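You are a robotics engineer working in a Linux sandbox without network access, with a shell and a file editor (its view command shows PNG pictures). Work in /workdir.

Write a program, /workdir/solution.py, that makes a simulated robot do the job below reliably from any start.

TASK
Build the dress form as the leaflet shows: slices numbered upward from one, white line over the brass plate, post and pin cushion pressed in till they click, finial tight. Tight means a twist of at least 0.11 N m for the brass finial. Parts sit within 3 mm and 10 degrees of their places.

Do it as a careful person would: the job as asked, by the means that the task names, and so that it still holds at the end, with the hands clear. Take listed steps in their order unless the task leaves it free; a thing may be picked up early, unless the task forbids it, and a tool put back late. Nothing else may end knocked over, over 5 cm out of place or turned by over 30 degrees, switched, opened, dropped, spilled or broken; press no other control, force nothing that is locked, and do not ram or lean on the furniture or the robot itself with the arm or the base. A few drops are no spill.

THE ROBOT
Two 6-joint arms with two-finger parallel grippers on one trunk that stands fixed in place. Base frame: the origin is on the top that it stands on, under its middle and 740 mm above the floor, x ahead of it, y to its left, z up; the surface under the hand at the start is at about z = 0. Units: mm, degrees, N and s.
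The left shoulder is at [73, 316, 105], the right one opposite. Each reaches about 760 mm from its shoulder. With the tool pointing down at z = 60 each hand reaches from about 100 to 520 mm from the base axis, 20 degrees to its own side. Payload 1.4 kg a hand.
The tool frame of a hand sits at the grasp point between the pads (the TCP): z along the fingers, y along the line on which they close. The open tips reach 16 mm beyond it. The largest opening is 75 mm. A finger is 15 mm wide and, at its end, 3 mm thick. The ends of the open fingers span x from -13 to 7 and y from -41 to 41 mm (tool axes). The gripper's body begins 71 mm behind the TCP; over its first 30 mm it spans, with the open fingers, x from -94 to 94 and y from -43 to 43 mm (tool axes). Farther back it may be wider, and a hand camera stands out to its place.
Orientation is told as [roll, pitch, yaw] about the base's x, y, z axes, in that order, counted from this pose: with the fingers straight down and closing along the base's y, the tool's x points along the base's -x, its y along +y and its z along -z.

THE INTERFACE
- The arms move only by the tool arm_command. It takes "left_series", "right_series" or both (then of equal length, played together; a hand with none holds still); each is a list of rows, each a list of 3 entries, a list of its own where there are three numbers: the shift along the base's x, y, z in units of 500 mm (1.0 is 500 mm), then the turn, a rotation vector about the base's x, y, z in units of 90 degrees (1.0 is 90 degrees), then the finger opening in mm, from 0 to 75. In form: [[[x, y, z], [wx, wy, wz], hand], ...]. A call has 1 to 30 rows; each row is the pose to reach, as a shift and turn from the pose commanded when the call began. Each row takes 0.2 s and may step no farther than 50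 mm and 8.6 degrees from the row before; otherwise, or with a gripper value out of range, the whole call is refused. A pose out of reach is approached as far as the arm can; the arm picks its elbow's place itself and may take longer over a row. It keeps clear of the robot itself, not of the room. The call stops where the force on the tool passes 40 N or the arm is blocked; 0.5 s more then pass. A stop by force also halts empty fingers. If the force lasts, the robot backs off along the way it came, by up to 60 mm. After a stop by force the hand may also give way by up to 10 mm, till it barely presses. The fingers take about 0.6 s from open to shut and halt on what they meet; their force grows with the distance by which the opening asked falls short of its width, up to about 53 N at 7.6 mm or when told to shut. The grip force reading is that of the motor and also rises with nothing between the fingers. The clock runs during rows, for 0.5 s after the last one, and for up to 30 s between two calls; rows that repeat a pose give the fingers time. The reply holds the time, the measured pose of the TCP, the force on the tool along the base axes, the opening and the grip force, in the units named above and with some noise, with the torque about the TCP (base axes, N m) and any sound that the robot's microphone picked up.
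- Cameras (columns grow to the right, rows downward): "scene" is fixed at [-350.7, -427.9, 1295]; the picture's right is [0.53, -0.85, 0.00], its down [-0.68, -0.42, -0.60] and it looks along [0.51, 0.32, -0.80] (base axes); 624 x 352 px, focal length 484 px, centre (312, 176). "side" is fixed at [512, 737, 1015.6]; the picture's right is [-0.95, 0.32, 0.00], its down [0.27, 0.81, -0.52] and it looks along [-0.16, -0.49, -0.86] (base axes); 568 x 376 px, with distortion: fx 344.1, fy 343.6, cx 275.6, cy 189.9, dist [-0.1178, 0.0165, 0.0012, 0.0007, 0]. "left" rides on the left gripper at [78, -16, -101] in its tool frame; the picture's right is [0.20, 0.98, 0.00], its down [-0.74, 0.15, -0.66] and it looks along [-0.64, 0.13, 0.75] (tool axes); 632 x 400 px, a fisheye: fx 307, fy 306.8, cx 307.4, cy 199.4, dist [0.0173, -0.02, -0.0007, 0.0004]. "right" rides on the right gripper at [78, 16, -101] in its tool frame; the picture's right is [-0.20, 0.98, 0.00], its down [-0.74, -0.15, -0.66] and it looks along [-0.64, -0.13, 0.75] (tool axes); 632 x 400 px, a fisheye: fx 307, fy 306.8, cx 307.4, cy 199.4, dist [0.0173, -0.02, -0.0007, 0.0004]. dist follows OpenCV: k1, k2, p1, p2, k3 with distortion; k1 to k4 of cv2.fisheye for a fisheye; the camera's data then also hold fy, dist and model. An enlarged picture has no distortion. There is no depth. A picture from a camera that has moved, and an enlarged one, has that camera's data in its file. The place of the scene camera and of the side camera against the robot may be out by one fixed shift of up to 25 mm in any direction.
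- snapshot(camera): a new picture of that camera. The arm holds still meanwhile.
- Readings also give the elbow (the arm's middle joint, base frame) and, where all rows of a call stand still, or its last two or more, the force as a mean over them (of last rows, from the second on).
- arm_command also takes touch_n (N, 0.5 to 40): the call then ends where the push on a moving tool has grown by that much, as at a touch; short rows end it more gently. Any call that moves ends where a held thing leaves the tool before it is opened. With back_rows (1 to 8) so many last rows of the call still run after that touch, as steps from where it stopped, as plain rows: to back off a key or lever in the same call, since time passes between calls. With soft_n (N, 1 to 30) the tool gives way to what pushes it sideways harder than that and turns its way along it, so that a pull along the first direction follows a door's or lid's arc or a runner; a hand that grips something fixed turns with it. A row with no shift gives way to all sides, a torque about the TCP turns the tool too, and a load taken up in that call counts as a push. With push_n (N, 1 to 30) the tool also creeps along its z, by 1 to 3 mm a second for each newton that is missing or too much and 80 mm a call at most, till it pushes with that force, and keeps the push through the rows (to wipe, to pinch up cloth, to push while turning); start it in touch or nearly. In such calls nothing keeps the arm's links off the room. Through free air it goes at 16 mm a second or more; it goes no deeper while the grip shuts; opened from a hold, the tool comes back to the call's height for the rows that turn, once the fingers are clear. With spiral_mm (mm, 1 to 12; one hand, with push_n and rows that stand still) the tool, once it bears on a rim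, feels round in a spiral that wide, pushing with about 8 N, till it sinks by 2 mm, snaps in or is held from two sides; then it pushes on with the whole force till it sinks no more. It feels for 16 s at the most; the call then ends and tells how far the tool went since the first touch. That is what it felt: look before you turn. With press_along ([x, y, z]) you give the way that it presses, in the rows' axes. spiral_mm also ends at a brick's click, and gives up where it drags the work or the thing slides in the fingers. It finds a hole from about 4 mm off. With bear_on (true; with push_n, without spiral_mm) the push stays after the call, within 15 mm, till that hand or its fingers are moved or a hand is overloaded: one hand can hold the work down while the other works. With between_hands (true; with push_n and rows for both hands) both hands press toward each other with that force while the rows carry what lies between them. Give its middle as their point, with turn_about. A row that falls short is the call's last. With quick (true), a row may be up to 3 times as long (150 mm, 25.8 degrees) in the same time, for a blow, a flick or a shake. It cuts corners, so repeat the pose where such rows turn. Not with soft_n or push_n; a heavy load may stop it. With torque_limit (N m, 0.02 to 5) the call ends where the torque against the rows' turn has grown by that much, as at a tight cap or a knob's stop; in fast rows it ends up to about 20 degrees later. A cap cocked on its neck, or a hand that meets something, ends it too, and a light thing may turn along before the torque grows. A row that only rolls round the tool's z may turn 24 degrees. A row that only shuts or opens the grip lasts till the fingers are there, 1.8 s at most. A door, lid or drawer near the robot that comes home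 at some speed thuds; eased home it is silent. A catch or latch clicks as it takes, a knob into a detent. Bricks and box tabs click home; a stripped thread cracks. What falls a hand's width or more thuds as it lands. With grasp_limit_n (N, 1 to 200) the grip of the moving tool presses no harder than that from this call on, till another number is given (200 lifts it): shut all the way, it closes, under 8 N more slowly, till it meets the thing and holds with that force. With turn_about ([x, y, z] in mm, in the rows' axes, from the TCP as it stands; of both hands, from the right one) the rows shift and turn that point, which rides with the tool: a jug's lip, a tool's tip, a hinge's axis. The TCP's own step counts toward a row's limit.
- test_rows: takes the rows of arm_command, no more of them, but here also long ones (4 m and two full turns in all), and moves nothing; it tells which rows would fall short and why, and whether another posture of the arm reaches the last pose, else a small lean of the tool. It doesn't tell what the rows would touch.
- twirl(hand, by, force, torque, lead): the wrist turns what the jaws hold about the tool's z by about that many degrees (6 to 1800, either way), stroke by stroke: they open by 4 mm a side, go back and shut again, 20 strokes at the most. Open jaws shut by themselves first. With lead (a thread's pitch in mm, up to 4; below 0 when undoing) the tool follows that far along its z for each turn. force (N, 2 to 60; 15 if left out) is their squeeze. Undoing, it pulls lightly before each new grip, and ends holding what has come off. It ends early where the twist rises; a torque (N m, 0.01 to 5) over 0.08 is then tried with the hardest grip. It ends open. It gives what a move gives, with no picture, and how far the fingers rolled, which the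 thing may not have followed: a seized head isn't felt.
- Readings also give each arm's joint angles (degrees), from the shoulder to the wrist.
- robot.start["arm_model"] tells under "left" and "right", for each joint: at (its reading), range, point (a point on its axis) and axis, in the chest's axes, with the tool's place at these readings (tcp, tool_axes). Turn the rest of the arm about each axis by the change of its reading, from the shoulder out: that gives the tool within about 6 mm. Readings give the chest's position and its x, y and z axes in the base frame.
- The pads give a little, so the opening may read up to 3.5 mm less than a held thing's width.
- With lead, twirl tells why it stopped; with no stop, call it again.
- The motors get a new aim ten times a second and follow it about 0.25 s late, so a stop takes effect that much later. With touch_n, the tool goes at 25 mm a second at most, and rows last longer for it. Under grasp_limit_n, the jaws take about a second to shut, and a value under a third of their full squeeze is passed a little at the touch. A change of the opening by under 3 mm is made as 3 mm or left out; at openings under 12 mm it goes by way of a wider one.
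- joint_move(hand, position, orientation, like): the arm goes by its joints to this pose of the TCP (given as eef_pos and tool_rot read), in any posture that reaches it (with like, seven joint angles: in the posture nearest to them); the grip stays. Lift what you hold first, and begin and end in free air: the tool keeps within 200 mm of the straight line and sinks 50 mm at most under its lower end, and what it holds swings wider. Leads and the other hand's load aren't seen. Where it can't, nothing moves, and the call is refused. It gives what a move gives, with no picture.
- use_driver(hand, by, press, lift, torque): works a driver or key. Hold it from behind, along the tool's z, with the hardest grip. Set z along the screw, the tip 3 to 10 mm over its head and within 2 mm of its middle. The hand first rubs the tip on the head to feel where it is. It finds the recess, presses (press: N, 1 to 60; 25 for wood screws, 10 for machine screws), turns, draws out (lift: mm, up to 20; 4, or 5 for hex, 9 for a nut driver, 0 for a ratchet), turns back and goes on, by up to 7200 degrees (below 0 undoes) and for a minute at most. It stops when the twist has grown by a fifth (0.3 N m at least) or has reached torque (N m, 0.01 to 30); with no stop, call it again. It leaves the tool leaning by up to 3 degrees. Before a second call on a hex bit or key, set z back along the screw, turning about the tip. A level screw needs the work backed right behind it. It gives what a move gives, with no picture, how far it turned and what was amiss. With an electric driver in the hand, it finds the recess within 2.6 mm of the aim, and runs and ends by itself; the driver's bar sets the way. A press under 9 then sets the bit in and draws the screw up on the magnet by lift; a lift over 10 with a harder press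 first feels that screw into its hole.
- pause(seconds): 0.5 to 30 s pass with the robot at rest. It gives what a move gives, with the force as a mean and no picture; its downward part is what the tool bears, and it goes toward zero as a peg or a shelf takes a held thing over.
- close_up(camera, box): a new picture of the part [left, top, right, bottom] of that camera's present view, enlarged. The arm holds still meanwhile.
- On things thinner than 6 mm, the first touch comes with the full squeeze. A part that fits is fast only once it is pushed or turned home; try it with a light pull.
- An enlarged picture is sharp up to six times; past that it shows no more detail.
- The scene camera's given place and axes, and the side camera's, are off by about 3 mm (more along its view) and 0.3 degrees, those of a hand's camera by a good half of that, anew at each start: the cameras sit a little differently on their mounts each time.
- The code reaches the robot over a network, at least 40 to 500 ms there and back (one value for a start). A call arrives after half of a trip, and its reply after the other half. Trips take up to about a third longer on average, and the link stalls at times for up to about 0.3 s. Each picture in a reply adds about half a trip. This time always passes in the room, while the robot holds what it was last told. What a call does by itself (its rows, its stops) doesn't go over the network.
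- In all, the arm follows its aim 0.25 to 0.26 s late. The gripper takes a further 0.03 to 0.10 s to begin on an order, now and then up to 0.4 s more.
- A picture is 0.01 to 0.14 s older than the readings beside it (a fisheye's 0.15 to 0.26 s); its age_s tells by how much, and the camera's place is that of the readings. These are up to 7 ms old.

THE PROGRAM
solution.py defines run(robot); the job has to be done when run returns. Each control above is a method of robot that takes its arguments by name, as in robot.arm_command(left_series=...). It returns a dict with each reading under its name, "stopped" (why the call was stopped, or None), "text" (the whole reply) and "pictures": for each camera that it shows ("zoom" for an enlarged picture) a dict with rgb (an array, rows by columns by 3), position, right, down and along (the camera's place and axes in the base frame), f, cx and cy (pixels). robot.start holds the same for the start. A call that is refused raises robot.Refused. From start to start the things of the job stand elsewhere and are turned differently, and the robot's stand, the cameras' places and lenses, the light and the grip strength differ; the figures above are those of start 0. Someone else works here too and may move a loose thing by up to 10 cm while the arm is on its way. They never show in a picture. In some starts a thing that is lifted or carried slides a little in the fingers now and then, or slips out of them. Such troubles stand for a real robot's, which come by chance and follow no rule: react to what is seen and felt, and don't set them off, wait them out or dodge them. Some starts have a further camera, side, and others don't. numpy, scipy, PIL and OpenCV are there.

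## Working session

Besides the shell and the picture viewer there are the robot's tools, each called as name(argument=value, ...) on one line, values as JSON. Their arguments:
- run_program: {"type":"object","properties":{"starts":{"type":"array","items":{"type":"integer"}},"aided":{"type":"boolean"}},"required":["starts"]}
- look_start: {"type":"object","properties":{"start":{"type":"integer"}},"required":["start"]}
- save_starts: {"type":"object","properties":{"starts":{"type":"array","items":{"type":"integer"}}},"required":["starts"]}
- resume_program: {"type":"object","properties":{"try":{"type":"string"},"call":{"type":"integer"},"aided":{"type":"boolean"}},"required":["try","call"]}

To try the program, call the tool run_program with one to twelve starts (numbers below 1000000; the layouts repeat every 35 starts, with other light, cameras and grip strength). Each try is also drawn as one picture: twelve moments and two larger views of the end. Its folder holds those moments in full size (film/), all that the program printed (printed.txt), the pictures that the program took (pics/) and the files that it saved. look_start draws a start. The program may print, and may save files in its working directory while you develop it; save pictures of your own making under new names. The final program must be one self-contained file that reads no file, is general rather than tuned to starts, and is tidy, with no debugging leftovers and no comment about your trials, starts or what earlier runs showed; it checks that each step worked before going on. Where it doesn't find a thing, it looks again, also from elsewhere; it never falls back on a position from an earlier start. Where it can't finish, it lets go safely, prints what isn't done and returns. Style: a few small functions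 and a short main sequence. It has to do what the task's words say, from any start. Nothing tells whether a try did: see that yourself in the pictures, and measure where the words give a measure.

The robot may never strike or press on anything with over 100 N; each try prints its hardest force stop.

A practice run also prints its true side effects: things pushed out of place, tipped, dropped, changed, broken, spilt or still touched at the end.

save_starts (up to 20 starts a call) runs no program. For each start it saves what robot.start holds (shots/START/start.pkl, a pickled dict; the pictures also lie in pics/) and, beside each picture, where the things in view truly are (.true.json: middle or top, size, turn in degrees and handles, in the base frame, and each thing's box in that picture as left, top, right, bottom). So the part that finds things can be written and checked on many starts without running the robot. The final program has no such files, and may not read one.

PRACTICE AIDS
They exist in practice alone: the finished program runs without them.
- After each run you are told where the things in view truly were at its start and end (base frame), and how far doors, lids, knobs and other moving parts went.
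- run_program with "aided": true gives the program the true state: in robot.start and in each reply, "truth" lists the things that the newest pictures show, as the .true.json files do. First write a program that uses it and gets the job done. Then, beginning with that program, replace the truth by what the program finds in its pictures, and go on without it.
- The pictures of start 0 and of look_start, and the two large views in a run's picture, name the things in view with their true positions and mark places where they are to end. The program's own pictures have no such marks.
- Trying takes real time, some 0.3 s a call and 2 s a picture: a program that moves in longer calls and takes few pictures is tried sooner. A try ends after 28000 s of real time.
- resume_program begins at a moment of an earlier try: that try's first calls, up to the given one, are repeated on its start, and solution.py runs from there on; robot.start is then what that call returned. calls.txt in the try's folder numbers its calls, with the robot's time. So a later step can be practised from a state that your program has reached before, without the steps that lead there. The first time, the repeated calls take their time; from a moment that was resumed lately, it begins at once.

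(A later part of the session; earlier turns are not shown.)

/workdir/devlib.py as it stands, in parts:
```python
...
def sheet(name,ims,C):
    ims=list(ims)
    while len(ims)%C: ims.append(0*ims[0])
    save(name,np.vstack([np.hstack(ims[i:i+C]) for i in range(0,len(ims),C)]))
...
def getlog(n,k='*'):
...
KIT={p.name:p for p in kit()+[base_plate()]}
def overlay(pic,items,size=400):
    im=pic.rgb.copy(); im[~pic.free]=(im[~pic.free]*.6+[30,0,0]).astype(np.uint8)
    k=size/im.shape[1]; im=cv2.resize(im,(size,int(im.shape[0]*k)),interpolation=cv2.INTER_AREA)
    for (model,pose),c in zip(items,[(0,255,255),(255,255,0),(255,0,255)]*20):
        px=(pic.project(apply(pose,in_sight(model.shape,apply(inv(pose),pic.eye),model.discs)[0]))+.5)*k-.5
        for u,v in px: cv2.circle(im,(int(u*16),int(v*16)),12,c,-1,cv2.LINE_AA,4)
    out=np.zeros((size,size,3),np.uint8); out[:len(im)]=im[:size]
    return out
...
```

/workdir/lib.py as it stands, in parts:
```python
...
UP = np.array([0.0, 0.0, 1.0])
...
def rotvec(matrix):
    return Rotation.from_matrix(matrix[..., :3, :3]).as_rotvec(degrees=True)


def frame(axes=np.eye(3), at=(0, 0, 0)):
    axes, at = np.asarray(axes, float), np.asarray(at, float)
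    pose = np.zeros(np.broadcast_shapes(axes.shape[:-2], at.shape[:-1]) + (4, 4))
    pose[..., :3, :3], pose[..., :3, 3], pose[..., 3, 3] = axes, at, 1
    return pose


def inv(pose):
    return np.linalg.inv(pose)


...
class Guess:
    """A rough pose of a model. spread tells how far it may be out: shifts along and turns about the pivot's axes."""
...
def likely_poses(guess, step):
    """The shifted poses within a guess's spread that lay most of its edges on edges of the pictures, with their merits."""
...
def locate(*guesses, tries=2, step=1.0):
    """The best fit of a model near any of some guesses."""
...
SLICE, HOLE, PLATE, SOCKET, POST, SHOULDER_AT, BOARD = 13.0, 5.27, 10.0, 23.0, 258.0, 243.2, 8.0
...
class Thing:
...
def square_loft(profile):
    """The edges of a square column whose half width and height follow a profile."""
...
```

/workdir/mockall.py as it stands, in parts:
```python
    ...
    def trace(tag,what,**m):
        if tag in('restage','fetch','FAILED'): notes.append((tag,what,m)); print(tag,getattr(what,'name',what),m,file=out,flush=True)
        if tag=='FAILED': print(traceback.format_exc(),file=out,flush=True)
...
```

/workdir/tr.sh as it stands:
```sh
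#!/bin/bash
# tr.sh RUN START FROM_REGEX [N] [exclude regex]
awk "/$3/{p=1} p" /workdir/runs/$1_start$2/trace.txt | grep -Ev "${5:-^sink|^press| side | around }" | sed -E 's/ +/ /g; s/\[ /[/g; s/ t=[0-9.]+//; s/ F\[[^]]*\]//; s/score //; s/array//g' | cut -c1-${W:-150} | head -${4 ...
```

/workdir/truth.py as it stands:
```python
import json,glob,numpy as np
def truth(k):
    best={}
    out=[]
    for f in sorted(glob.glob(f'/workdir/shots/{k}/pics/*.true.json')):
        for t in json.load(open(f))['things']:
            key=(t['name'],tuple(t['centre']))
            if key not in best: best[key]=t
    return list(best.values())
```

```bash
cd /workdir && export OMP_NUM_THREADS=1 OPENBLAS_NUM_THREADS=1 && sed -n '55,76p;116,140p' devlib.py && cat > t_x.py <<'E'
from devlib import *
L=getlog(32,2)
t,p,m=L[29]
base=KIT['base']
g=Guess(base,m['was'],[p],(6,6,1.5,.2,.2,3))
for mer,_,pose in likely_poses(g,1.0): print(mer,(pose-m['was'])[:3,3])
f=locate(Guess(base,m['was'],[p],(1,1,1,.2,.2,1))); print(f.score,(f.pose-m['was'])[:3,3])
f2=locate(Guess(base,m['was'],[p],(10,10,1.5,.2,.2,3)),step=1.5,tries=2); print(f2.score,(f2.pose-m['was'])[:3,3])
ims=[overlay(p,[(base,m['was'])],420),overlay(p,[(base,f2.pose)],420)]
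t,p,m=L[16]
ims+=[overlay(q,[(KIT['post'],m['was'])],420) for q in (p,m['side'])]
sheet('a',ims,4)
E
python3 t_x.py
```

```text
def getlog(n,k='*'):
    f=open(glob.glob(f'/workdir/runs/{n:03d}_start{k}/log.pkl')[0],'rb'); out=[]
    def pic(d):
        p=mk(d)
        if p.rgb.ndim<3: p.rgb=cv2.imdecode(p.rgb,1)
        if 'mask' in d: p._free=np.unpackbits(d['mask'])[:p.rgb.shape[0]*p.rgb.shape[1]].reshape(p.rgb.shape[:2])>0
        return p
    while True:
        try: t,d,m=pickle.load(f)
        except EOFError: return out
        if 'side' in m: m['side']=pic(m['side'])
        out.append((t,pic(d),m))
KIT={p.name:p for p in kit()+[base_plate()]}
def overlay(pic,items,size=400):
    im=pic.rgb.copy(); im[~pic.free]=(im[~pic.free]*.6+[30,0,0]).astype(np.uint8)
    k=size/im.shape[1]; im=cv2.resize(im,(size,int(im.shape[0]*k)),interpolation=cv2.INTER_AREA)
    for (model,pose),c in zip(items,[(0,255,255),(255,255,0),(255,0,255)]*20):
        px=(pic.project(apply(pose,in_sight(model.shape,apply(inv(pose),pic.eye),model.discs)[0]))+.5)*k-.5
        for u,v in px: cv2.circle(im,(int(u*16),int(v*16)),12,c,-1,cv2.LINE_AA,4)
    out=np.zeros((size,size,3),np.uint8); out[:len(im)]=im[:size]
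    return out
def show(n,idx,k='*',size=400,C=4,name='a'):
def ckpt(n,k,call=None):
    import gzip
    fs=sorted(glob.glob(f'/workdir/runs/{n:03d}_start{k}/ckpt_{call or "*"}_*.pkz'),key=lambda f:int(f.split('_')[-2]))
    s=pickle.load(gzip.open(fs[-1],'rb')); r=R(); r.start={**s['start'][1],'pictures':s['start'][2]}; b=Bench(r)
    un=lambda o: Ground(o[1]) if o[0]=='Ground' else o[1]
    for a,d in zip(b.arms,s['arms']):
        a.__dict__.update({k:un(v) for k,v in d.items()}); T=links(a.aim,a.foot)[-1]; q=a.aim
        a.reply={**r.start,a.name+'_eef_pos':T[:3,3],a.name+'_tool_rot':Rotation.from_matrix(T[:3,:3]@DOWN).as_euler('xyz',degrees=True),a.name+'_joint angles':[-a.side*q[0],q[1],0,q[2],q[3],90+a.side*q[4],a.side*q[5]]}
    b.__dict__.update({k:un(v) for k,v in s['bench'].items()})
    for p,d in zip(b.parts+[b.base],s['parts']): p.__dict__.update(d)
    return b
47.37173634692575 [0. 6. 0.]
34.14661201972787 [-6. -1.  0.]
0.201084725514408 [-0.83  1.83  0.56]
0.24824588652278765 [-1.28  5.09 -0.27]
```

View /workdir/v/a.png

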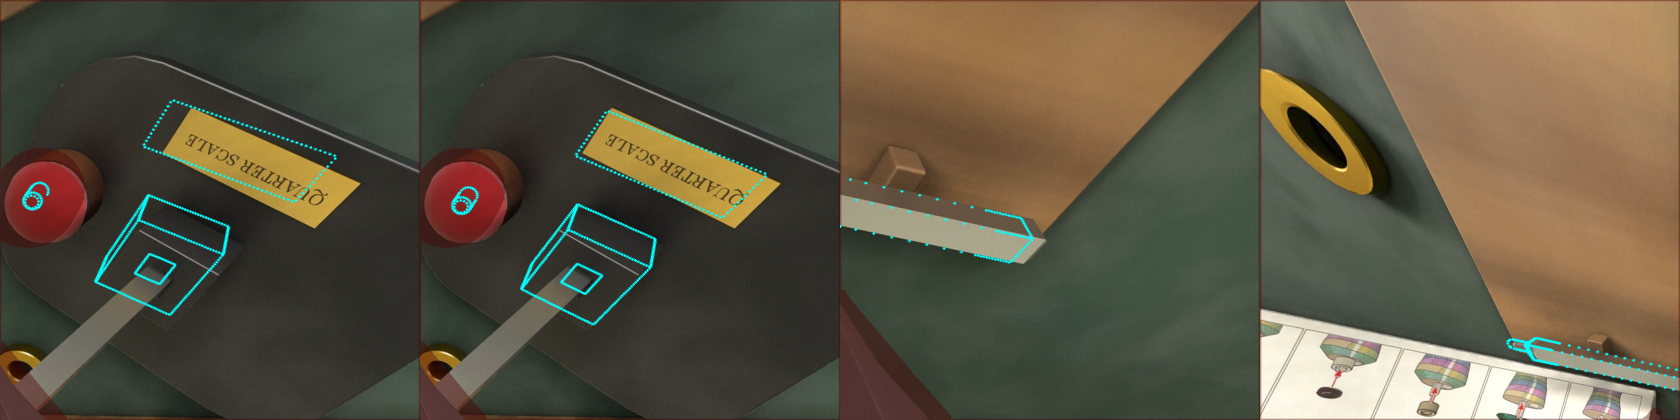

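```bash
cd /workdir && export OMP_NUM_THREADS=1 OPENBLAS_NUM_THREADS=1 && cat > t_x.py <<'E'
from devlib import *
post=KIT['post']; ims=[]
bar=square_loft([(5,0),(5,SHOULDER_AT)])
dense=Thing('post',bar,post.solid)
for k,i in ((2,28),(0,31)):
    t,p,m=getlog(32,k)[i]
    piv=m['was']@frame(at=UP*200)
    for mod in (post,dense):
      for sp in ((4,4,.3,.3,.3,.5),(4,4,.3,1.5,1.5,1)):
        f=locate(Guess(mod,m['was'],[p],sp,piv)); print(k,sp,round(f.score,2),(f.pose@frame(at=UP*200)-piv)[:3,3].round(1),rotvec(f.pose@inv(m['was'])).round(1))
    ims.append(overlay(p,[(dense,f.pose)],600))
sheet('a',ims,2)
E
python3 t_x.py
```

```text
2 (4, 4, 0.3, 0.3, 0.3, 0.5) 0.33 [-2.6 -3.4  0. ] [-0.  0.  0.]
2 (4, 4, 0.3, 1.5, 1.5, 1) 0.91 [-3.9 -4.2 -0. ] [ 1.2 -0.9  0. ]
2 (4, 4, 0.3, 0.3, 0.3, 0.5) 0.37 [-2.7 -3.3 -0. ] [ 0. -0.  0.]
2 (4, 4, 0.3, 1.5, 1.5, 1) 0.93 [-4.  -4.2 -0. ] [ 1.2 -1.   0. ]
0 (4, 4, 0.3, 0.3, 0.3, 0.5) 0.51 [ 1.7  2.4 -0. ] [-0.  0. -0.]
0 (4, 4, 0.3, 1.5, 1.5, 1) 0.72 [ 3.2  2.3 -0. ] [-1.1  0.7  0. ]
0 (4, 4, 0.3, 0.3, 0.3, 0.5) 0.47 [ 1.3  2.8 -0. ] [-0.1  0.1 -0. ]
0 (4, 4, 0.3, 1.5, 1.5, 1) 0.8 [ 4.9  1.2 -0. ] [-1.2  0.7 -0.2]
```

View /workdir/v/a.png

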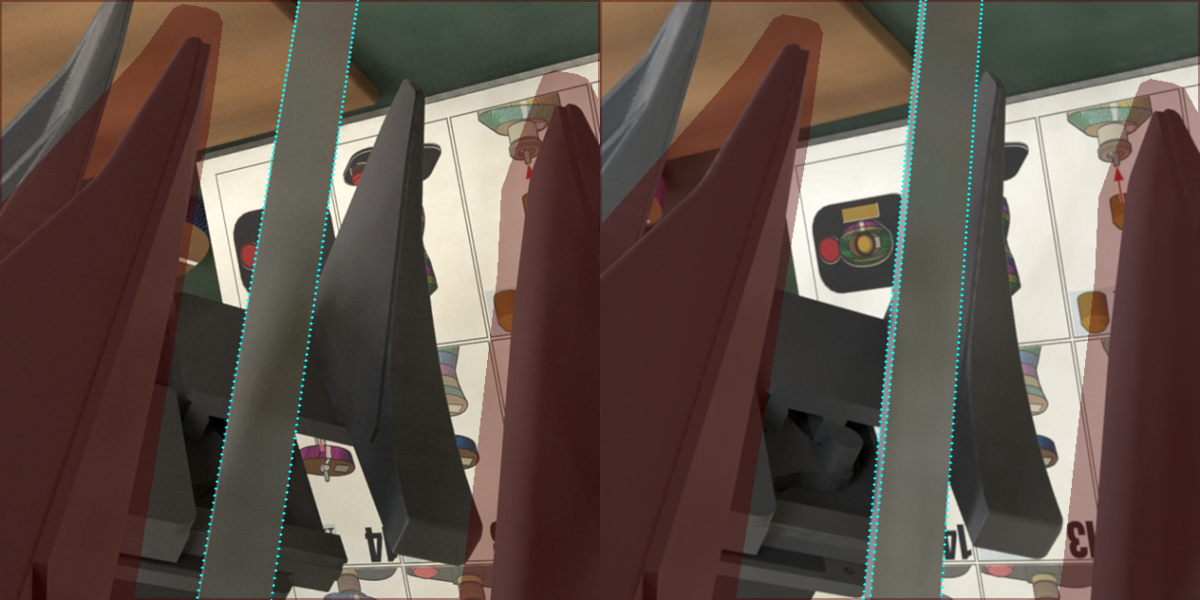

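```bash
cd /workdir && grep -E " seat " runs/032_start0/trace.txt | sed -E 's/ +/ /g' | cut -c1-120; ./tr.sh 032 0 "mount .*slice 6" 12; ./tr.sh 032 0 "mount .*finial" 200 | grep -v "^#.* finial finial" | cut -c1-125 | sed -n '1,32p;55,90p'
```

```text
#38 seat collar score 0.64 at [337.7 141.1 34.1] lean 0 moved [0.7 1.2 3. ] [ 0.3 0. -0. ]
#52 seat stem score 0.69 at [337.8 140.5 43.5] lean 0 moved [-0. 1.6 4. ] [ 0.3 0. -0. ]
#63 seat slice 1 score 0.68 at [339. 139.1 73.1] lean 0 moved [1.5 0.5 3.3] [0.3 0.1 0.2]
#76 seat slice 2 score 0.73 at [338.9 138.8 86.1] lean 0 moved [ 1.5 -0.2 3.7] [0.3 0.1 0.9]
#83 seat slice 3 score 0.72 at [339.1 138.7 98.7] lean 0 moved [2. 0.1 3.2] [0.3 0.2 0. ]
#99 seat slice 4 score 0.78 at [338.4 139.9 112.2] lean 0 moved [0.4 0.7 3.8] [ 0.4 -0.2 -0.1]
#115 seat slice 5 score 0.78 at [339.4 139.5 125.8] lean 0 moved [1.5 0.5 4.3] [ 0.3 0.1 -0.6]
#124 seat slice 6 score 0.39 at [337.6 139. 137.8] lean 0 moved [-0.7 0.5 1.9] [-0.1 0.1 -0.4]
#125 seat slice 6 score 0.07 at [338.1 138.3 253.5] lean 0 moved [ 0.1 -0.1 1.4] [-0.1 -0. -0. ]
#139 seat slice 6 score 0.71 at [338.6 139.3 137.7] lean 0 moved [ 0.9 -0.4 3.3] [0.4 0.1 0.1]
#150 seat slice 7 score 0.78 at [339. 138.2 150.8] lean 1 moved [ 1.6 -0.8 3.1] [0.5 0.1 0. ]
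#161 seat slice 8 score 0.81 at [339.5 137.8 163.8] lean 0 moved [ 2.5 -0.5 3.5] [0.4 0. 0.1]
#171 seat slice 9 score 0.82 at [338.3 139.4 176.4] lean 1 moved [ 0.3 -0.1 2.9] [0.6 0. 0.1]
#188 seat slice 10 score 0.81 at [338.5 139. 189.3] lean 1 moved [ 0.8 -0.2 3.1] [ 0.6 0.1 -0.1]
#202 seat slice 11 score 0.83 at [338.7 138.6 202.2] lean 1 moved [ 1.2 -1.1 2.4] [ 0.6 0.1 -0.4]
#212 seat slice 12 score 0.79 at [338.6 138.5 215. ] lean 0 moved [ 1. -0.3 2.4] [ 0.5 0. -0.4]
#226 seat neck score 0.73 at [338.3 138.5 228. ] lean 0 moved [ 2.1 -1.6 1.7] [0.3 0. 0. ]
#236 seat neck ring score 0.63 at [337.7 138.5 245.9] lean 0 moved [-0.8 0.5 2.2] [ 0.4 -0.1 -0. ]
== mount {'part': 'slice 6', 'cpu': 208}
restage right [196.5 16.9 269.4] gap 74.7 part=slice 6 to=[250. -40. 8.] cost=3.0
#116 look slice 6 1.13 at [505.5 -151.1 9.1] lean 0 moved [-0. 1.1 1.2] [-1.3 0.4 1.4]
at right [505.5 -149.1 26. ] gap 52.6 off=[-0.2 0.5 1.2]
gripped right [505. -149.4 26.7] gap 40.0 want=41.0
#117 held slice 6 0.88 at [496.5 -149.8 68.7] lean 0 moved [0.8 -0.1 0.8] [-0. 0.3 -0.1]
#118 held slice 6 0.92 at [256.6 -44.9 69.3] lean 1 moved [-0.3 0.1 0.4] [0.2 0.4 -0. ]
put right [250.8 -41.2 25. ] gap 40.0 off=[-0.6 -0.8 -0.5]
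#119 look slice 6 1.06 at [251.2 -40.3 9.2] lean 1 moved [1.2 -0.3 1.2] [0.3 0.5 -0.2]
fetch left [306.7 146.3 336.9] gap 25.0 part=slice 6 cost=[0.6 0.2] tilt=40.0
#120 look slice 6 1.11 at [250.4 -42.6 8.8] lean 0 moved [-0.8 -2.4 -0.4] [-0.6 -0.6 -0.1]
at left [247. -41.2 26.9] gap 53.0 off=[-0.7 -0.2 -0.1]
== mount {'part': 'finial', 'cpu': 311}
fetch left [314.1 149.7 316.9] gap 44.5 part=finial cost=[1.6 0.1] tilt=50.0
#237 look finial 0.66 at [463.6 -222.6 9.7] lean 0 moved [0.3 -4.5 2.1] [0. 0.3 -0. ]
at left [460.8 -219.2 26.6] gap 35.5 off=[2.2 0.4 1.5]
gripped left [461.5 -219.3 27.3] gap 22.7 want=24.0
#238 held finial 0.90 at [445. -201.7 62.5] lean 0 moved [-0.6 0.7 2.1] [-0.2 -0.3 -0. ]
#239 held finial 0.83 at [336.9 136.6 291.9] lean 1 moved [-0.2 0.1 -0.1] [0.1 -0.1 -0. ]
#240 held finial 0.74 at [339.1 138.3 270.1] lean 1 moved [0.3 -0.1 0.4] [0.2 0.3 -0. ]
#242 align finial 0.82 at [338.8 138.5 270.2] lean 1 moved [-0.3 0.2 0. ] [0.1 0.1 -0. ] | post [339. 139.2 8. ] 0.61
error left [336.6 139.4 285.4] gap 22.7 error=[-0.4 -0.6 -0.9] turn=[0.6 0.5 0.2]
#243 held finial 0.80 at [338.8 138.9 270.6] lean 0 moved [0.2 0.2 -0.3] [0.2 -0.2 -0.1]
#245 align finial 0.80 at [338.3 139.1 270.6] lean 1 moved [-0.5 0.2 -0. ] [0.4 0.4 0. ] | post [338.3 137.8 7.7] 0.56
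error left [336.3 139.8 286.1] gap 22.7 error=[0.4 1.2 -0.1] turn=[0.6 0. -0.2]
#246 held finial 0.76 at [338.4 137.8 271.6] lean 0 moved [0.2 0. -0. ] [-0.1 0.2 -0.1]
#248 align finial 0.78 at [338.4 137.8 271.5] lean 0 moved [0. 0. -0.] [0. 0.1 -0. ] | post [338.2 138. 7.9] 0.59
error left [336. 138.7 287.1] gap 22.7 error=[0.1 -0.3 0.7] turn=[-0.1 0. -0.2]
gap 9.2 {}
swing left [337.7 144.1 277. ] gap 23.2 a=-52.3 T0=[1. -3. 1.] T=[0. -9. 1.] stopped=None
gap 8.9 {}
swing left [337.6 143.3 276.6] gap 23.0 a=-52.3 T0=[-8. -6. -2.] T=[9. -7. 2.] stopped=None
gap 8.6 {}
swing left [337. 142.9 278.5] gap 23.0 a=-51.9 T0=[4. 1. 3.] T=[4. 13. 0.] stopped=None
gap 8.3 {}
swing left [337.3 143.8 275.8] gap 22.7 a=-51.9 T0=[-2. -6. 5.] T=[10. 0. 5.] stopped=None
gap 8.0 {}
swing left [337.5 143.8 276. ] gap 22.9 a=-52.3 T0=[4. 4. -2.] T=[4. -5. 0.] stopped=None
gap 7.1 {}
swing left [337.4 142.4 276.4] gap 22.6 a=-52.2 T0=[-1. 2. -3.] T=[-6. 9. -3.] stopped=None
gap 7.4 {}
swing left [337.8 143.4 274.7] gap 22.9 a=-52.5 T0=[5. 8. -1.] T=[0. -10. -1.] stopped=None
gap 7.1 {}
swing left [337.4 143.9 274.6] gap 22.7 a=-52.1 T0=[-3. -3. 1.] T=[1. -7. 8.] stopped=None
gap 3.6 {}
swing left [337.5 143.9 271.6] gap 23.0 a=-52.4 T0=[7. 10. -3.] T=[9. 1. 4.] stopped=None
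gap 3.4 {}
!! call 1330 [] stopped in row 14 (left hand): the torque grew by the amount asked; the commanded pose is now the measured on
swing left [335.4 141.3 271.9] gap 23.0 a=-21.9 T0=[-2. -1. -4.] T=[0. -9. -18.] stopped=stopped in row 14 (left hand): the t
gap 3.3 {}
!! call 1337 [] stopped in row 3 (left hand): the torque grew by the amount asked; the commanded pose is now the measured one
swing left [332.6 137.8 271.6] gap 22.7 a=39.0 T0=[2. 4. -2.] T=[11. -13. -20.] stopped=stopped in row 3 (left hand): the tor
gap 3.2 {}
== checkpoint call 1341 cpu=323 before after mount finial
end left [204.9 340.5 193.1] gap 35.7 calls=1342
```

```bash
cd /workdir && export OMP_NUM_THREADS=1 OPENBLAS_NUM_THREADS=1 && cat > stats.py <<'E'
"""python3 stats.py RUN... : lowest scores per tag/part over runs, from trace.txt"""
import sys,glob,re,collections
D=collections.defaultdict(list)
for r in sys.argv[1:]:
    for f in glob.glob(f'/workdir/runs/{int(r):03d}_start*/trace.txt'):
        k=f.split('/')[-2].replace('_start',':')
        for l in open(f):
            m=re.match(r'#(\d+) (\w+) (.*?) score ([-\d.]+)(.*)',l)
            if m and m[2]!='around':
                part=re.sub(r' \d+','',m[3]); D[m[2],part].append((float(m[4]),k+'#'+m[1]))
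                t=re.search(r'\| (\w+) .*\] ([\d.]+)',m[5])
                if t: D['target',part].append((float(t[2]),k+'#'+m[1]))
for key in sorted(D):
    v=sorted(D[key]); print(*key,len(v),'med %.2f'%v[len(v)//2][0],' '.join('%.2f(%s)'%x for x in v[:2]))
E
python3 stats.py 32
```

```text
align collar 1 med 0.70 0.70(032:0#37)
align finial 3 med 0.80 0.78(032:0#248) 0.80(032:0#245)
align neck 2 med 0.80 0.76(032:0#222) 0.80(032:0#225)
align neck ring 2 med 0.67 0.66(032:0#235) 0.67(032:0#232)
align pin cushion 5 med 0.69 0.67(032:2#15) 0.68(032:0#18)
align post 4 med 0.73 0.70(032:0#26) 0.70(032:2#23)
align slice 23 med 0.84 0.77(032:0#62) 0.81(032:0#181)
align stem 2 med 0.71 0.69(032:0#48) 0.71(032:0#51)
base base 15 med 0.79 0.25(032:2#29) 0.72(032:0#5)
ends post 5 med 0.75 0.70(032:2#0) 0.71(032:2#16)
finial finial 24 med 0.72 0.68(032:0#266) 0.70(032:0#252)
held collar 3 med 0.76 0.68(032:0#35) 0.76(032:0#33)
held finial 5 med 0.80 0.74(032:0#240) 0.76(032:0#246)
held neck 6 med 0.81 0.71(032:0#218) 0.75(032:0#220)
held neck ring 4 med 0.79 0.73(032:0#230) 0.74(032:0#233)
held pin cushion 9 med 0.79 0.77(032:0#10) 0.78(032:0#16)
held post 8 med 0.69 0.63(032:2#19) 0.66(032:0#22)
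held slice 65 med 0.90 0.76(032:0#195) 0.79(032:0#194)
held stem 6 med 0.75 0.69(032:0#46) 0.71(032:0#44)
look collar 1 med 0.85 0.85(032:0#32)
look finial 1 med 0.66 0.66(032:0#237)
look neck 3 med 0.82 0.79(032:0#216) 0.82(032:0#213)
look neck ring 1 med 0.77 0.77(032:0#227)
look pin cushion 8 med 0.75 0.64(032:16#19) 0.64(032:16#40)
look post 2 med 0.73 0.60(032:0#20) 0.73(032:2#17)
look slice 33 med 1.11 -0.68(032:0#122) 1.01(032:0#109)
look stem 3 med 0.80 0.79(032:0#39) 0.80(032:0#42)
seat collar 1 med 0.64 0.64(032:0#38)
seat neck 1 med 0.73 0.73(032:0#226)
seat neck ring 1 med 0.63 0.63(032:0#236)
seat slice 14 med 0.78 0.07(032:0#125) 0.39(032:0#124)
seat stem 1 med 0.69 0.69(032:0#52)
side collar 1 med 0.82 0.82(032:0#36)
side finial 3 med 0.62 0.61(032:0#244) 0.62(032:0#247)
side neck 2 med 0.76 0.69(032:0#224) 0.76(032:0#221)
side neck ring 2 med 0.57 0.57(032:0#231) 0.57(032:0#234)
side pin cushion 5 med 0.65 0.64(032:2#11) 0.64(032:2#14)
side post 8 med 0.71 0.67(032:0#25) 0.69(032:2#26)
side slice 23 med 0.81 0.67(032:0#61) 0.71(032:0#180)
side stem 2 med 0.76 0.75(032:0#50) 0.76(032:0#47)
target collar 1 med 0.81 0.81(032:0#37)
target finial 3 med 0.59 0.56(032:0#245) 0.59(032:0#248)
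target neck 2 med 0.74 0.74(032:0#222) 0.74(032:0#225)
target neck ring 2 med 0.56 0.53(032:0#235) 0.56(032:0#232)
target pin cushion 5 med 0.80 0.76(032:0#15) 0.80(032:2#12)
target post 4 med 0.66 0.64(032:2#27) 0.65(032:0#30)
target slice 23 med 0.81 0.75(032:0#98) 0.76(032:0#95)
target stem 2 med 0.80 0.80(032:0#48) 0.80(032:0#51)
top post 2 med 0.42 0.35(032:2#28) 0.42(032:0#31)
```

```bash
cd /workdir && ./tr.sh 032 0 "#120 look" 16; echo; ./tr.sh 032 16 "locate_all" 45 | cut -c1-170
```

```text
#120 look slice 6 1.11 at [250.4 -42.6 8.8] lean 0 moved [-0.8 -2.4 -0.4] [-0.6 -0.6 -0.1]
at left [247. -41.2 26.9] gap 53.0 off=[-0.7 -0.2 -0.1]
FAILED the fingers missed the slice 6 {}
#121 base base 0.81 at [338.8 138.4 8.6] lean 0 moved [0.9 -0.6 1. ] [0. -0.1 -0. ]
fetch left [267.7 125.6 83.8] gap 74.9 part=slice 6 cost=[1.3 0.2] tilt=40.0
#122 look slice 6 -0.68 at [256. -42.7 9.4] lean 1 moved [5.7 -0.1 0.6] [-0.3 -0. 0.3]
FAILED the slice 6 is not where it was {}
#123 base base 0.83 at [338.5 138.6 8.9] lean 0 moved [-0.2 0.2 0.3] [0. -0.1 0. ]
#124 seat slice 6 0.39 at [337.6 139. 137.8] lean 0 moved [-0.7 0.5 1.9] [-0.1 0.1 -0.4]
#125 seat slice 6 0.07 at [338.1 138.3 253.5] lean 0 moved [0.1 -0.1 1.4] [-0.1 -0. -0. ]
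found [250. -43. 0.] {'slice 6': (0.89, ([288., -90., 16.]))}
fetch left [206.6 339. 188.6] gap 74.9 part=slice 6 cost=[1.3 0.2] tilt=40.0
#130 look slice 6 1.12 at [286.6 -92.6 9.5] lean 0 moved [-1. -3. 0.3] [-0.5 0.2 -0.3]
at left [283.4 -90.4 26.7] gap 52.8 off=[0. -0. 0.3]
gripped left [283.5 -90.4 26.8] gap 40.0 want=41.0
#131 held slice 6 0.91 at [275.8 -74.4 64.2] lean 0 moved [0.3 -0.2 0.1] [-0.1 -0.1 0. ]

== locate_all {'part': (), 'cpu': 98}
found [517. 282. 0.] {}
found [520. 434. 0.] {}
found [528. 529. 0.] {}
found [618. 140. 0.] {'neck': (0.69, ([622., 137., 9.]))}
#16 ends post 0.83 at [486.6 825.3 25.3] lean 90 moved [-1.1 -0. 1.7] [-0.1 -0.1 -0.1]
tip [90. 3.] {}
== checkpoint call 111 cpu=177 before after locate_all ()
== clear_way {'part': (), 'cpu': 177}
== checkpoint call 112 cpu=180 before after clear_way ()
== turn_base {'part': (), 'cpu': 180}
#17 base base 0.77 at [319.3 439.6 9.8] lean 0 moved [0.2 0.1 0.9] [0. 0.1 0. ]
#18 base base 0.83 at [322.6 438.4 10. ] lean 0 moved [-0.8 0.7 0.2] [0. 0. 0.5]
== checkpoint call 127 cpu=181 before after turn_base ()
== mount {'part': 'pin cushion', 'cpu': 181}
restage left [327.3 437.8 88.3] gap 49.9 part=pin cushion dragged to=[-37.6 -13.7 0. ] cost=30.6 tilt=58.0 askew=84.8
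#19 look pin cushion 0.64 at [480.3 877.3 -0.2] lean 1 moved [3.5 1.7 0.5] [-0. -0.4 0. ]
hooked left [483.4 877.6 35.3] gap 0.0 off=[3.5 0.3 0.5]
dragged left [449.4 866.1 38. ] gap 0.0 off=[-30.5 -11.2 3.3]
found [461. 870. 0.] {'pin cushion': (0.46, ([466., 871., 15.]))}
restage left [357.3 718.9 134.3] gap 75.0 part=pin cushion dragged to=[-39.4 -6.9 0. ] cost=31.2 tilt=54.0 askew=80.9
#24 look pin cushion 0.69 at [467.5 872.2 0.7] lean 1 moved [1.1 0.8 0.3] [-0. -0.6 -0. ]
hooked left [469.4 874.4 35.5] gap 0.0 off=[1.4 1.9 -1.2]
dragged left [431.9 868.8 39. ] gap 0.0 off=[-36.1 -3.7 2.3]
found [448. 869. 0.] {'pin cushion': (0.48, ([456., 867., 15.]))}
restage left [343.2 717.6 135.8] gap 74.8 part=pin cushion dragged to=[-39.4 -6.9 0. ] cost=33.1 tilt=54.0 askew=80.9
#29 look pin cushion 0.68 at [457.4 868.2 0.8] lean 1 moved [1.8 1.1 0.5] [0.1 -0.6 0. ]
hooked left [459.8 869.8 35.5] gap 0.0 off=[1.9 1.2 -1.3]
dragged left [422.2 864.6 39. ] gap 0.0 off=[-35.7 -3.9 2.2]
found [438. 865. 0.] {'pin cushion': (0.44, ([445., 862., 16.]))}
restage left [281.1 768.8 134.3] gap 75.0 part=pin cushion dragged to=[-39.4 -6.9 0. ] cost=33.1 tilt=50.0 askew=76.6
#34 look pin cushion 0.75 at [448.4 862.9 1.7] lean 1 moved [3. 1.4 0.6] [0.2 -0.8 -0. ]
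hooked left [451.6 864.7 38. ] gap 0.0 off=[2.2 0.9 -0.5]
dragged left [414.9 859.2 39.9] gap 0.0 off=[-34.6 -4.5 1.3]
found [428. 859. 0.] {'pin cushion': (0.48, ([437., 862., 15.]))}
FAILED the pin cushion cannot be grasped the right way {}
#39 base base 0.79 at [323.5 437.5 9.7] lean 0 moved [0.8 -0.9 -0.4] [0. -0. -0.2]
restage left [310.4 478.3 104.5] gap 74.7 part=pin cushion dragged to=[-39.4 -6.9 0. ] cost=33.2 tilt=58.0 askew=-84.8
#40 look pin cushion 0.64 at [435.1 862.8 1.2] lean 2 moved [-1.8 0.3 1.2] [0.7 -0.6 -0. ]
hooked left [437.5 864.5 36.5] gap 0.0 off=[2.3 2.3 0.3]
dragged left [397.1 858.7 36.1] gap 0.0 off=[-38.1 -3.5 -0.1]
found [415. 859. 0.] {'pin cushion': (0.47, ([425., 858., 15.]))}
restage left [259.8 764.6 134.6] gap 75.0 part=pin cushion dragged to=[-39.4 -6.9 0. ] cost=32.4 tilt=42.0 askew=66.9
#45 look pin cushion 0.83 at [426.8 858.4 1.9] lean 1 moved [1.4 0.7 1.4] [0.1 -0.5 -0. ]
hooked left [429.2 861.8 37.2] gap 0.0 off=[0. 2. -3.2]
```

View /workdir/runs/032_start16/film.png

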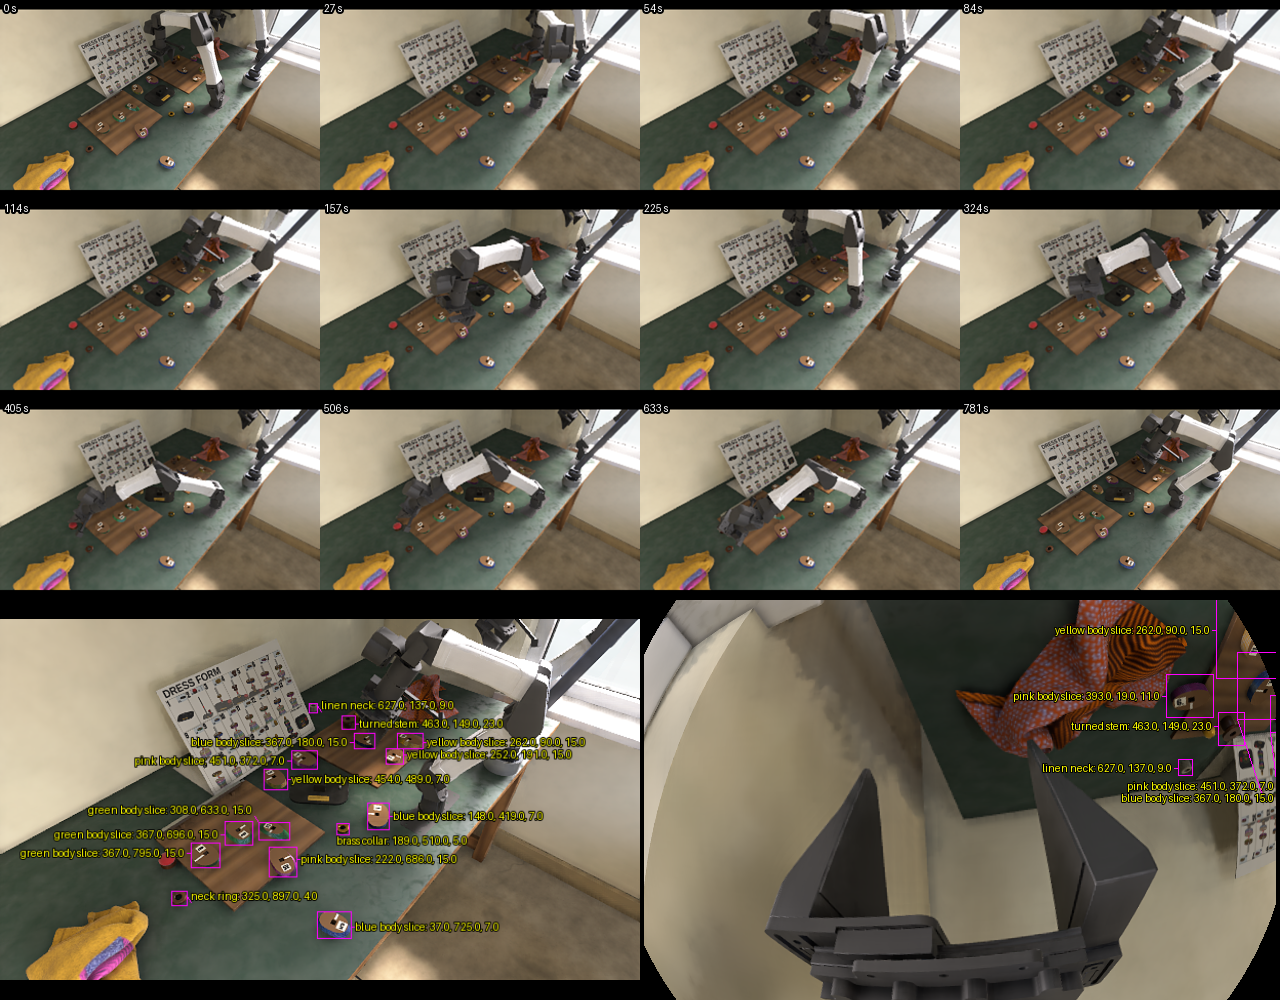

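```bash
cd /workdir && for k in 0 2 16; do ls -l --time-style=+%H:%M runs/032_start$k/ | awk '/ckpt|survey2|trace/{print $6}' | sort | sed -n '1p;$p' | tr '\n' ' '; echo; done; du -sh runs; df -h /workdir | tail -1; cat src/h_ufind.py
```

```text
22:10 23:00 
22:10 22:27 
22:10 22:21 
1.3G	runs
/dev/vda        252G  3.5G   78G   5% /


# ---------------------------------------------------------------- finding the kit

def isolation(image, radius, but):
    """How much each cell differs from those at a radius from it, in all but so many of twelve directions."""
    centre = cv2.GaussianBlur(image, None, radius / 5 / Ground.CELL)
    around = np.rint(toward(np.arange(0.0, 360, 30))[:, :2] * radius / Ground.CELL).astype(int)
    return np.nan_to_num(np.sort([norm(centre - np.roll(centre, offset, (0, 1))) for offset in around], 0)[but])


def grounded(part, pose, floor):
    """A pose raised or lowered till the part touches the floor."""
    points = apply(pose, part.solid)
    return shifted(pose, UP * np.max(floor.at(points) - points[:, 2]))


def postures(part, middle, floor, rest, yaws):
    """Ways in which a part may rest with its middle over a point; on a step in the floor it may also lean."""
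    around = toward(np.arange(0.0, 360, 15))
    uphill = floor.at(middle + np.array([0.5, 1])[:, None, None] * part.radius * around).sum(0) @ around
    leans = np.arange(0, np.degrees(np.arctan2(BOARD, 0.6 * part.radius)), 8) if norm(uphill) > 1 else [0]
    turns = [rot(angle * unit(np.cross(uphill, UP))) @ rot(UP * yaw) @ rot([0, rest, 0]) for angle in leans for yaw in yaws]
    poses = [grounded(part, frame(turn, middle) @ frame(at=-UP * part.height / 2), floor) for turn in turns]
    return poses + [shifted(pose, -BOARD * UP) for pose in poses[:len(yaws)] if len(leans) > 1]


def print_match(part, pose, pictures):
    """How well a slice's number matches what the pictures show in the place of its label."""
    middle, half = label_of(part.number)
    dots = np.pad(np.unpackbits(np.frombuffer(bytes.fromhex(NUMERALS[part.number - 1]), np.uint8)).reshape(16, 16), 1)
    grid = middle + np.pad(np.moveaxis(np.indices((24, 24)), 0, -1) - 11.5, ((0, 0), (0, 0), (0, 1))) * half / 10
    matches = []
    for picture in pictures:
        grain = norm(apply(pose, middle) - picture.eye) / picture.focal[0]
        seen = picture.colours(picture.project(apply(pose, grid))).mean(2)
        ink = cv2.GaussianBlur(dots.astype(np.float32), None, 0.3 + 0.7 * grain)
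        matches.append(cv2.matchTemplate(seen, -ink, cv2.TM_CCOEFF_NORMED).max())
    return float(np.mean(matches))


def unlike(bench, part, tone):
    """How far a tone is from a part's own; about 1 is usual."""
    return norm((tone - bench.wood - part.tint) / (np.array([0.22, 0.12, 0.17]) + 0.15 * np.abs(part.tint)))


def merit(bench, part, fit, pictures):
    """How plainly a fit shows that very part, by its edges and its number or colour."""
    if part.number:
        return fit.score + print_match(part, fit.pose, pictures) - 0.75
    if part.tint is None:
        return fit.score
    points = apply(fit.pose, 0.8 * part.solid + 0.1 * part.height * UP)
    tone = np.median([tones(picture.colours(picture.project(points), picture.smoothed(1))) for picture in pictures], (0, 1))
    return fit.score - 0.15 * max(0, unlike(bench, part, tone) - 1.2)


class Search:
    """Looks for things around a point, in pictures taken from several sides."""

    def __init__(self, bench, pictures, centre, reach, enough):
        self.bench, self.pictures, self.enough = bench, [picture.without([bench.sheet]) for picture in pictures], enough
        self.found = {part: 1.0 for part in bench.parts if part.pose is not None}
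        (top, bottom), (left, right) = Ground.cells(centre + np.outer([-1, 1], [reach, reach, 0]))
        area = Ground().surface[max(top, 40):min(bottom, 430), left:right]
        self.places, self.open = [area + height * UP for height in (12, 20, 29)], bench.stand().at(area) < 1
        self.layers = [overhead(self.pictures, places) for places in self.places]
        self.brightness = [np.nan_to_num(layer[..., 0], nan=bench.wood[0]) for layer in self.layers]

    def fit(self, thing, poses, spread, count=4):
        """The best fit of a thing near any of some poses: its merit, the thing and its pose."""
        middles = [flat(apply(pose, UP * thing.height / 2), heading(pose[:3, 2])) for pose in poses]
        views = best_views(self.pictures, middles[0][:3, 3], count)
        if len(views) < 2:
            return -1.0, thing, poses[0]
        guesses = [Guess(thing, pose, views, spread, middle) for pose, middle in zip(poses, middles)]
        fit = locate(*guesses, tries=2 + len(poses) // 12, step=1.5)
        return merit(self.bench, thing, fit, views), thing, fit.pose

    def pattern(self, images, pattern, turns, count):
        return pattern_places(images, self.places, pattern, turns, count, self.open)

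    def taken(self, point):
        return any(norm((part.points - point)[:, :2]).min() < 6 or norm((part.middle - point)[:2]) < 0.55 * part.radius
                   for part in self.found if part.radius < 60)

    def accept(self, fits):
        """Gives things their poses, the plainest first and one to a place."""
        for value, thing, pose in sorted(fits, key=lambda fit: -fit[0]):
            middle = apply(pose, UP * thing.height / 2)
            if value > 0.25 and thing not in self.found and (thing.radius > 60 or not self.taken(middle)):
                if value > self.enough:
                    thing.pose, self.found[thing] = pose, value
                elif all(norm((middle - hint)[:2]) > 80 for hint in thing.hints):
                    thing.hints.append(middle * [1, 1, 0])

    def base(self):
        brass = self.pattern([self.layers[0][..., 2]], [(1, (-9, 9), (-28, 28)), (-1, (-18, 18), (-37, 37))], range(0, 180, 4), 4)
        poses = [pose @ flat((0, 0, PLATE - pose[2, 3]), turn) @ flat((42, 0, 0)) for pose in brass for turn in (0, 180)]
        return [self.fit(self.bench.base, [pose], (3, 3, 1, 0.2, 0.2, 3), 6) for pose in poses]

    def post(self):
        post, floor, fits = self.bench.post, self.bench.footing(), []
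        for places, image in zip(self.places, self.brightness):
            bar = [(1, (-125, 125), (-4, 4)), (-1, (-125, 125), (-14, 14))]
            for middle in pattern_places([ndimage.white_tophat(image, 9).clip(0, 0.2)], [places], bar, range(0, 180, 2), 2, self.open):
                poses = [middle @ frame(rot(UP * turn) @ rot([0, 90, 0]), -5 * UP) @ frame(at=-UP * 126) for turn in (0, 180)]
                fits += [self.fit(post, [pose], (5, 2.5, 1.5, 1, 1, 1), 6) for pose in poses]
        return fits

    def slices(self, parts):
        marks = [(-1, (-5, 5), (-5, 5)), (0.7, (7, 18), (-2.5, 2.5)), (0.7, (-8, 8), (-25, -12)), (-0.4, (-16, 16), (-12, 14))]
        images = [(image - ndimage.median_filter(image, 15)).clip(-0.2, 0.2) for image in self.brightness[:2]]
        floor, fits = self.bench.footing(), []
        for pose in self.pattern(images, marks, range(0, 360, 10), 22):
            value, _, pose = self.fit(MARKS, postures(MARKS, pose[:3, 3], floor, 0, [heading(pose[:3, 0])]), (3, 3, 3, 3, 3, 5))
            if value > 0.25:
                views = best_views(self.pictures, pose[:3, 3], 3)
                for part in sorted(parts, key=lambda part: -print_match(part, pose, views))[:3]:
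                    fits.append(self.fit(part, [pose], (1, 1, 1.5, 3, 3, 3)))
        return fits

    def spots(self):
        """Places where something stands out from the floor, with its tone there; the plainest first."""
        spots = []
        for places, layer in zip(self.places, self.layers):
            strength = np.maximum(isolation(layer, 11, 1), isolation(layer, 28, 1)) * self.open
            peaks = (strength == ndimage.maximum_filter(strength, 13)) & (strength > 0.15)
            spots += zip(strength[peaks], places[peaks], cv2.medianBlur(cv2.medianBlur(layer, 5), 5)[peaks])
        return [spot[1:] for spot in sorted(spots, key=lambda spot: -spot[0])]

    def anywhere(self, part, spots, rests):
        """Fits of a part, resting in any of some ways, at the spots that may be it."""
        floor, tried, fits = self.bench.footing(), [], []
        for point, tone in spots:
            fresh = not self.taken(point) and all(norm(point - other) > 10 for other in tried)
            if len(tried) < 20 and fresh and (part.number or unlike(self.bench, part, tone * [0, 1, 1] + (self.bench.wood + part.tint) * [1, 0, 0]) < 1.8):
                tried.append(point)
                for rest in rests:
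                    yaws = range(0, 360, 15) if part.number or rest % 180 else [0]
                    fits.append(self.fit(part, postures(part, point, floor, rest, yaws), (7, 7, 1, 3, 3, 4 if len(yaws) > 1 else 0.1), 3))
        return fits

    def take_stock(self):
        """Finds what it can of the things whose poses are unknown."""
        parts = [part for part in self.bench.parts if part.pose is None]
        if self.bench.base.pose is None:
            self.accept(self.base())
        if self.bench.post in parts:
            self.accept(self.post())
        if any(part.number for part in parts):
            self.accept(self.slices([part for part in parts if part.number]))
        spots = self.spots()
        self.accept([fit for part in parts if part.tint for fit in self.anywhere(part, spots, [0])])
        for part in parts:
            if self.found.get(part, 0) < self.enough + 0.1 and (part.number and part not in self.found or len(part.rests) > 1):
                known = [(self.found.pop(part), part, part.pose)] if part in self.found else []
                self.accept(known + self.anywhere(part, spots, part.rests[1:] or [0]))
```

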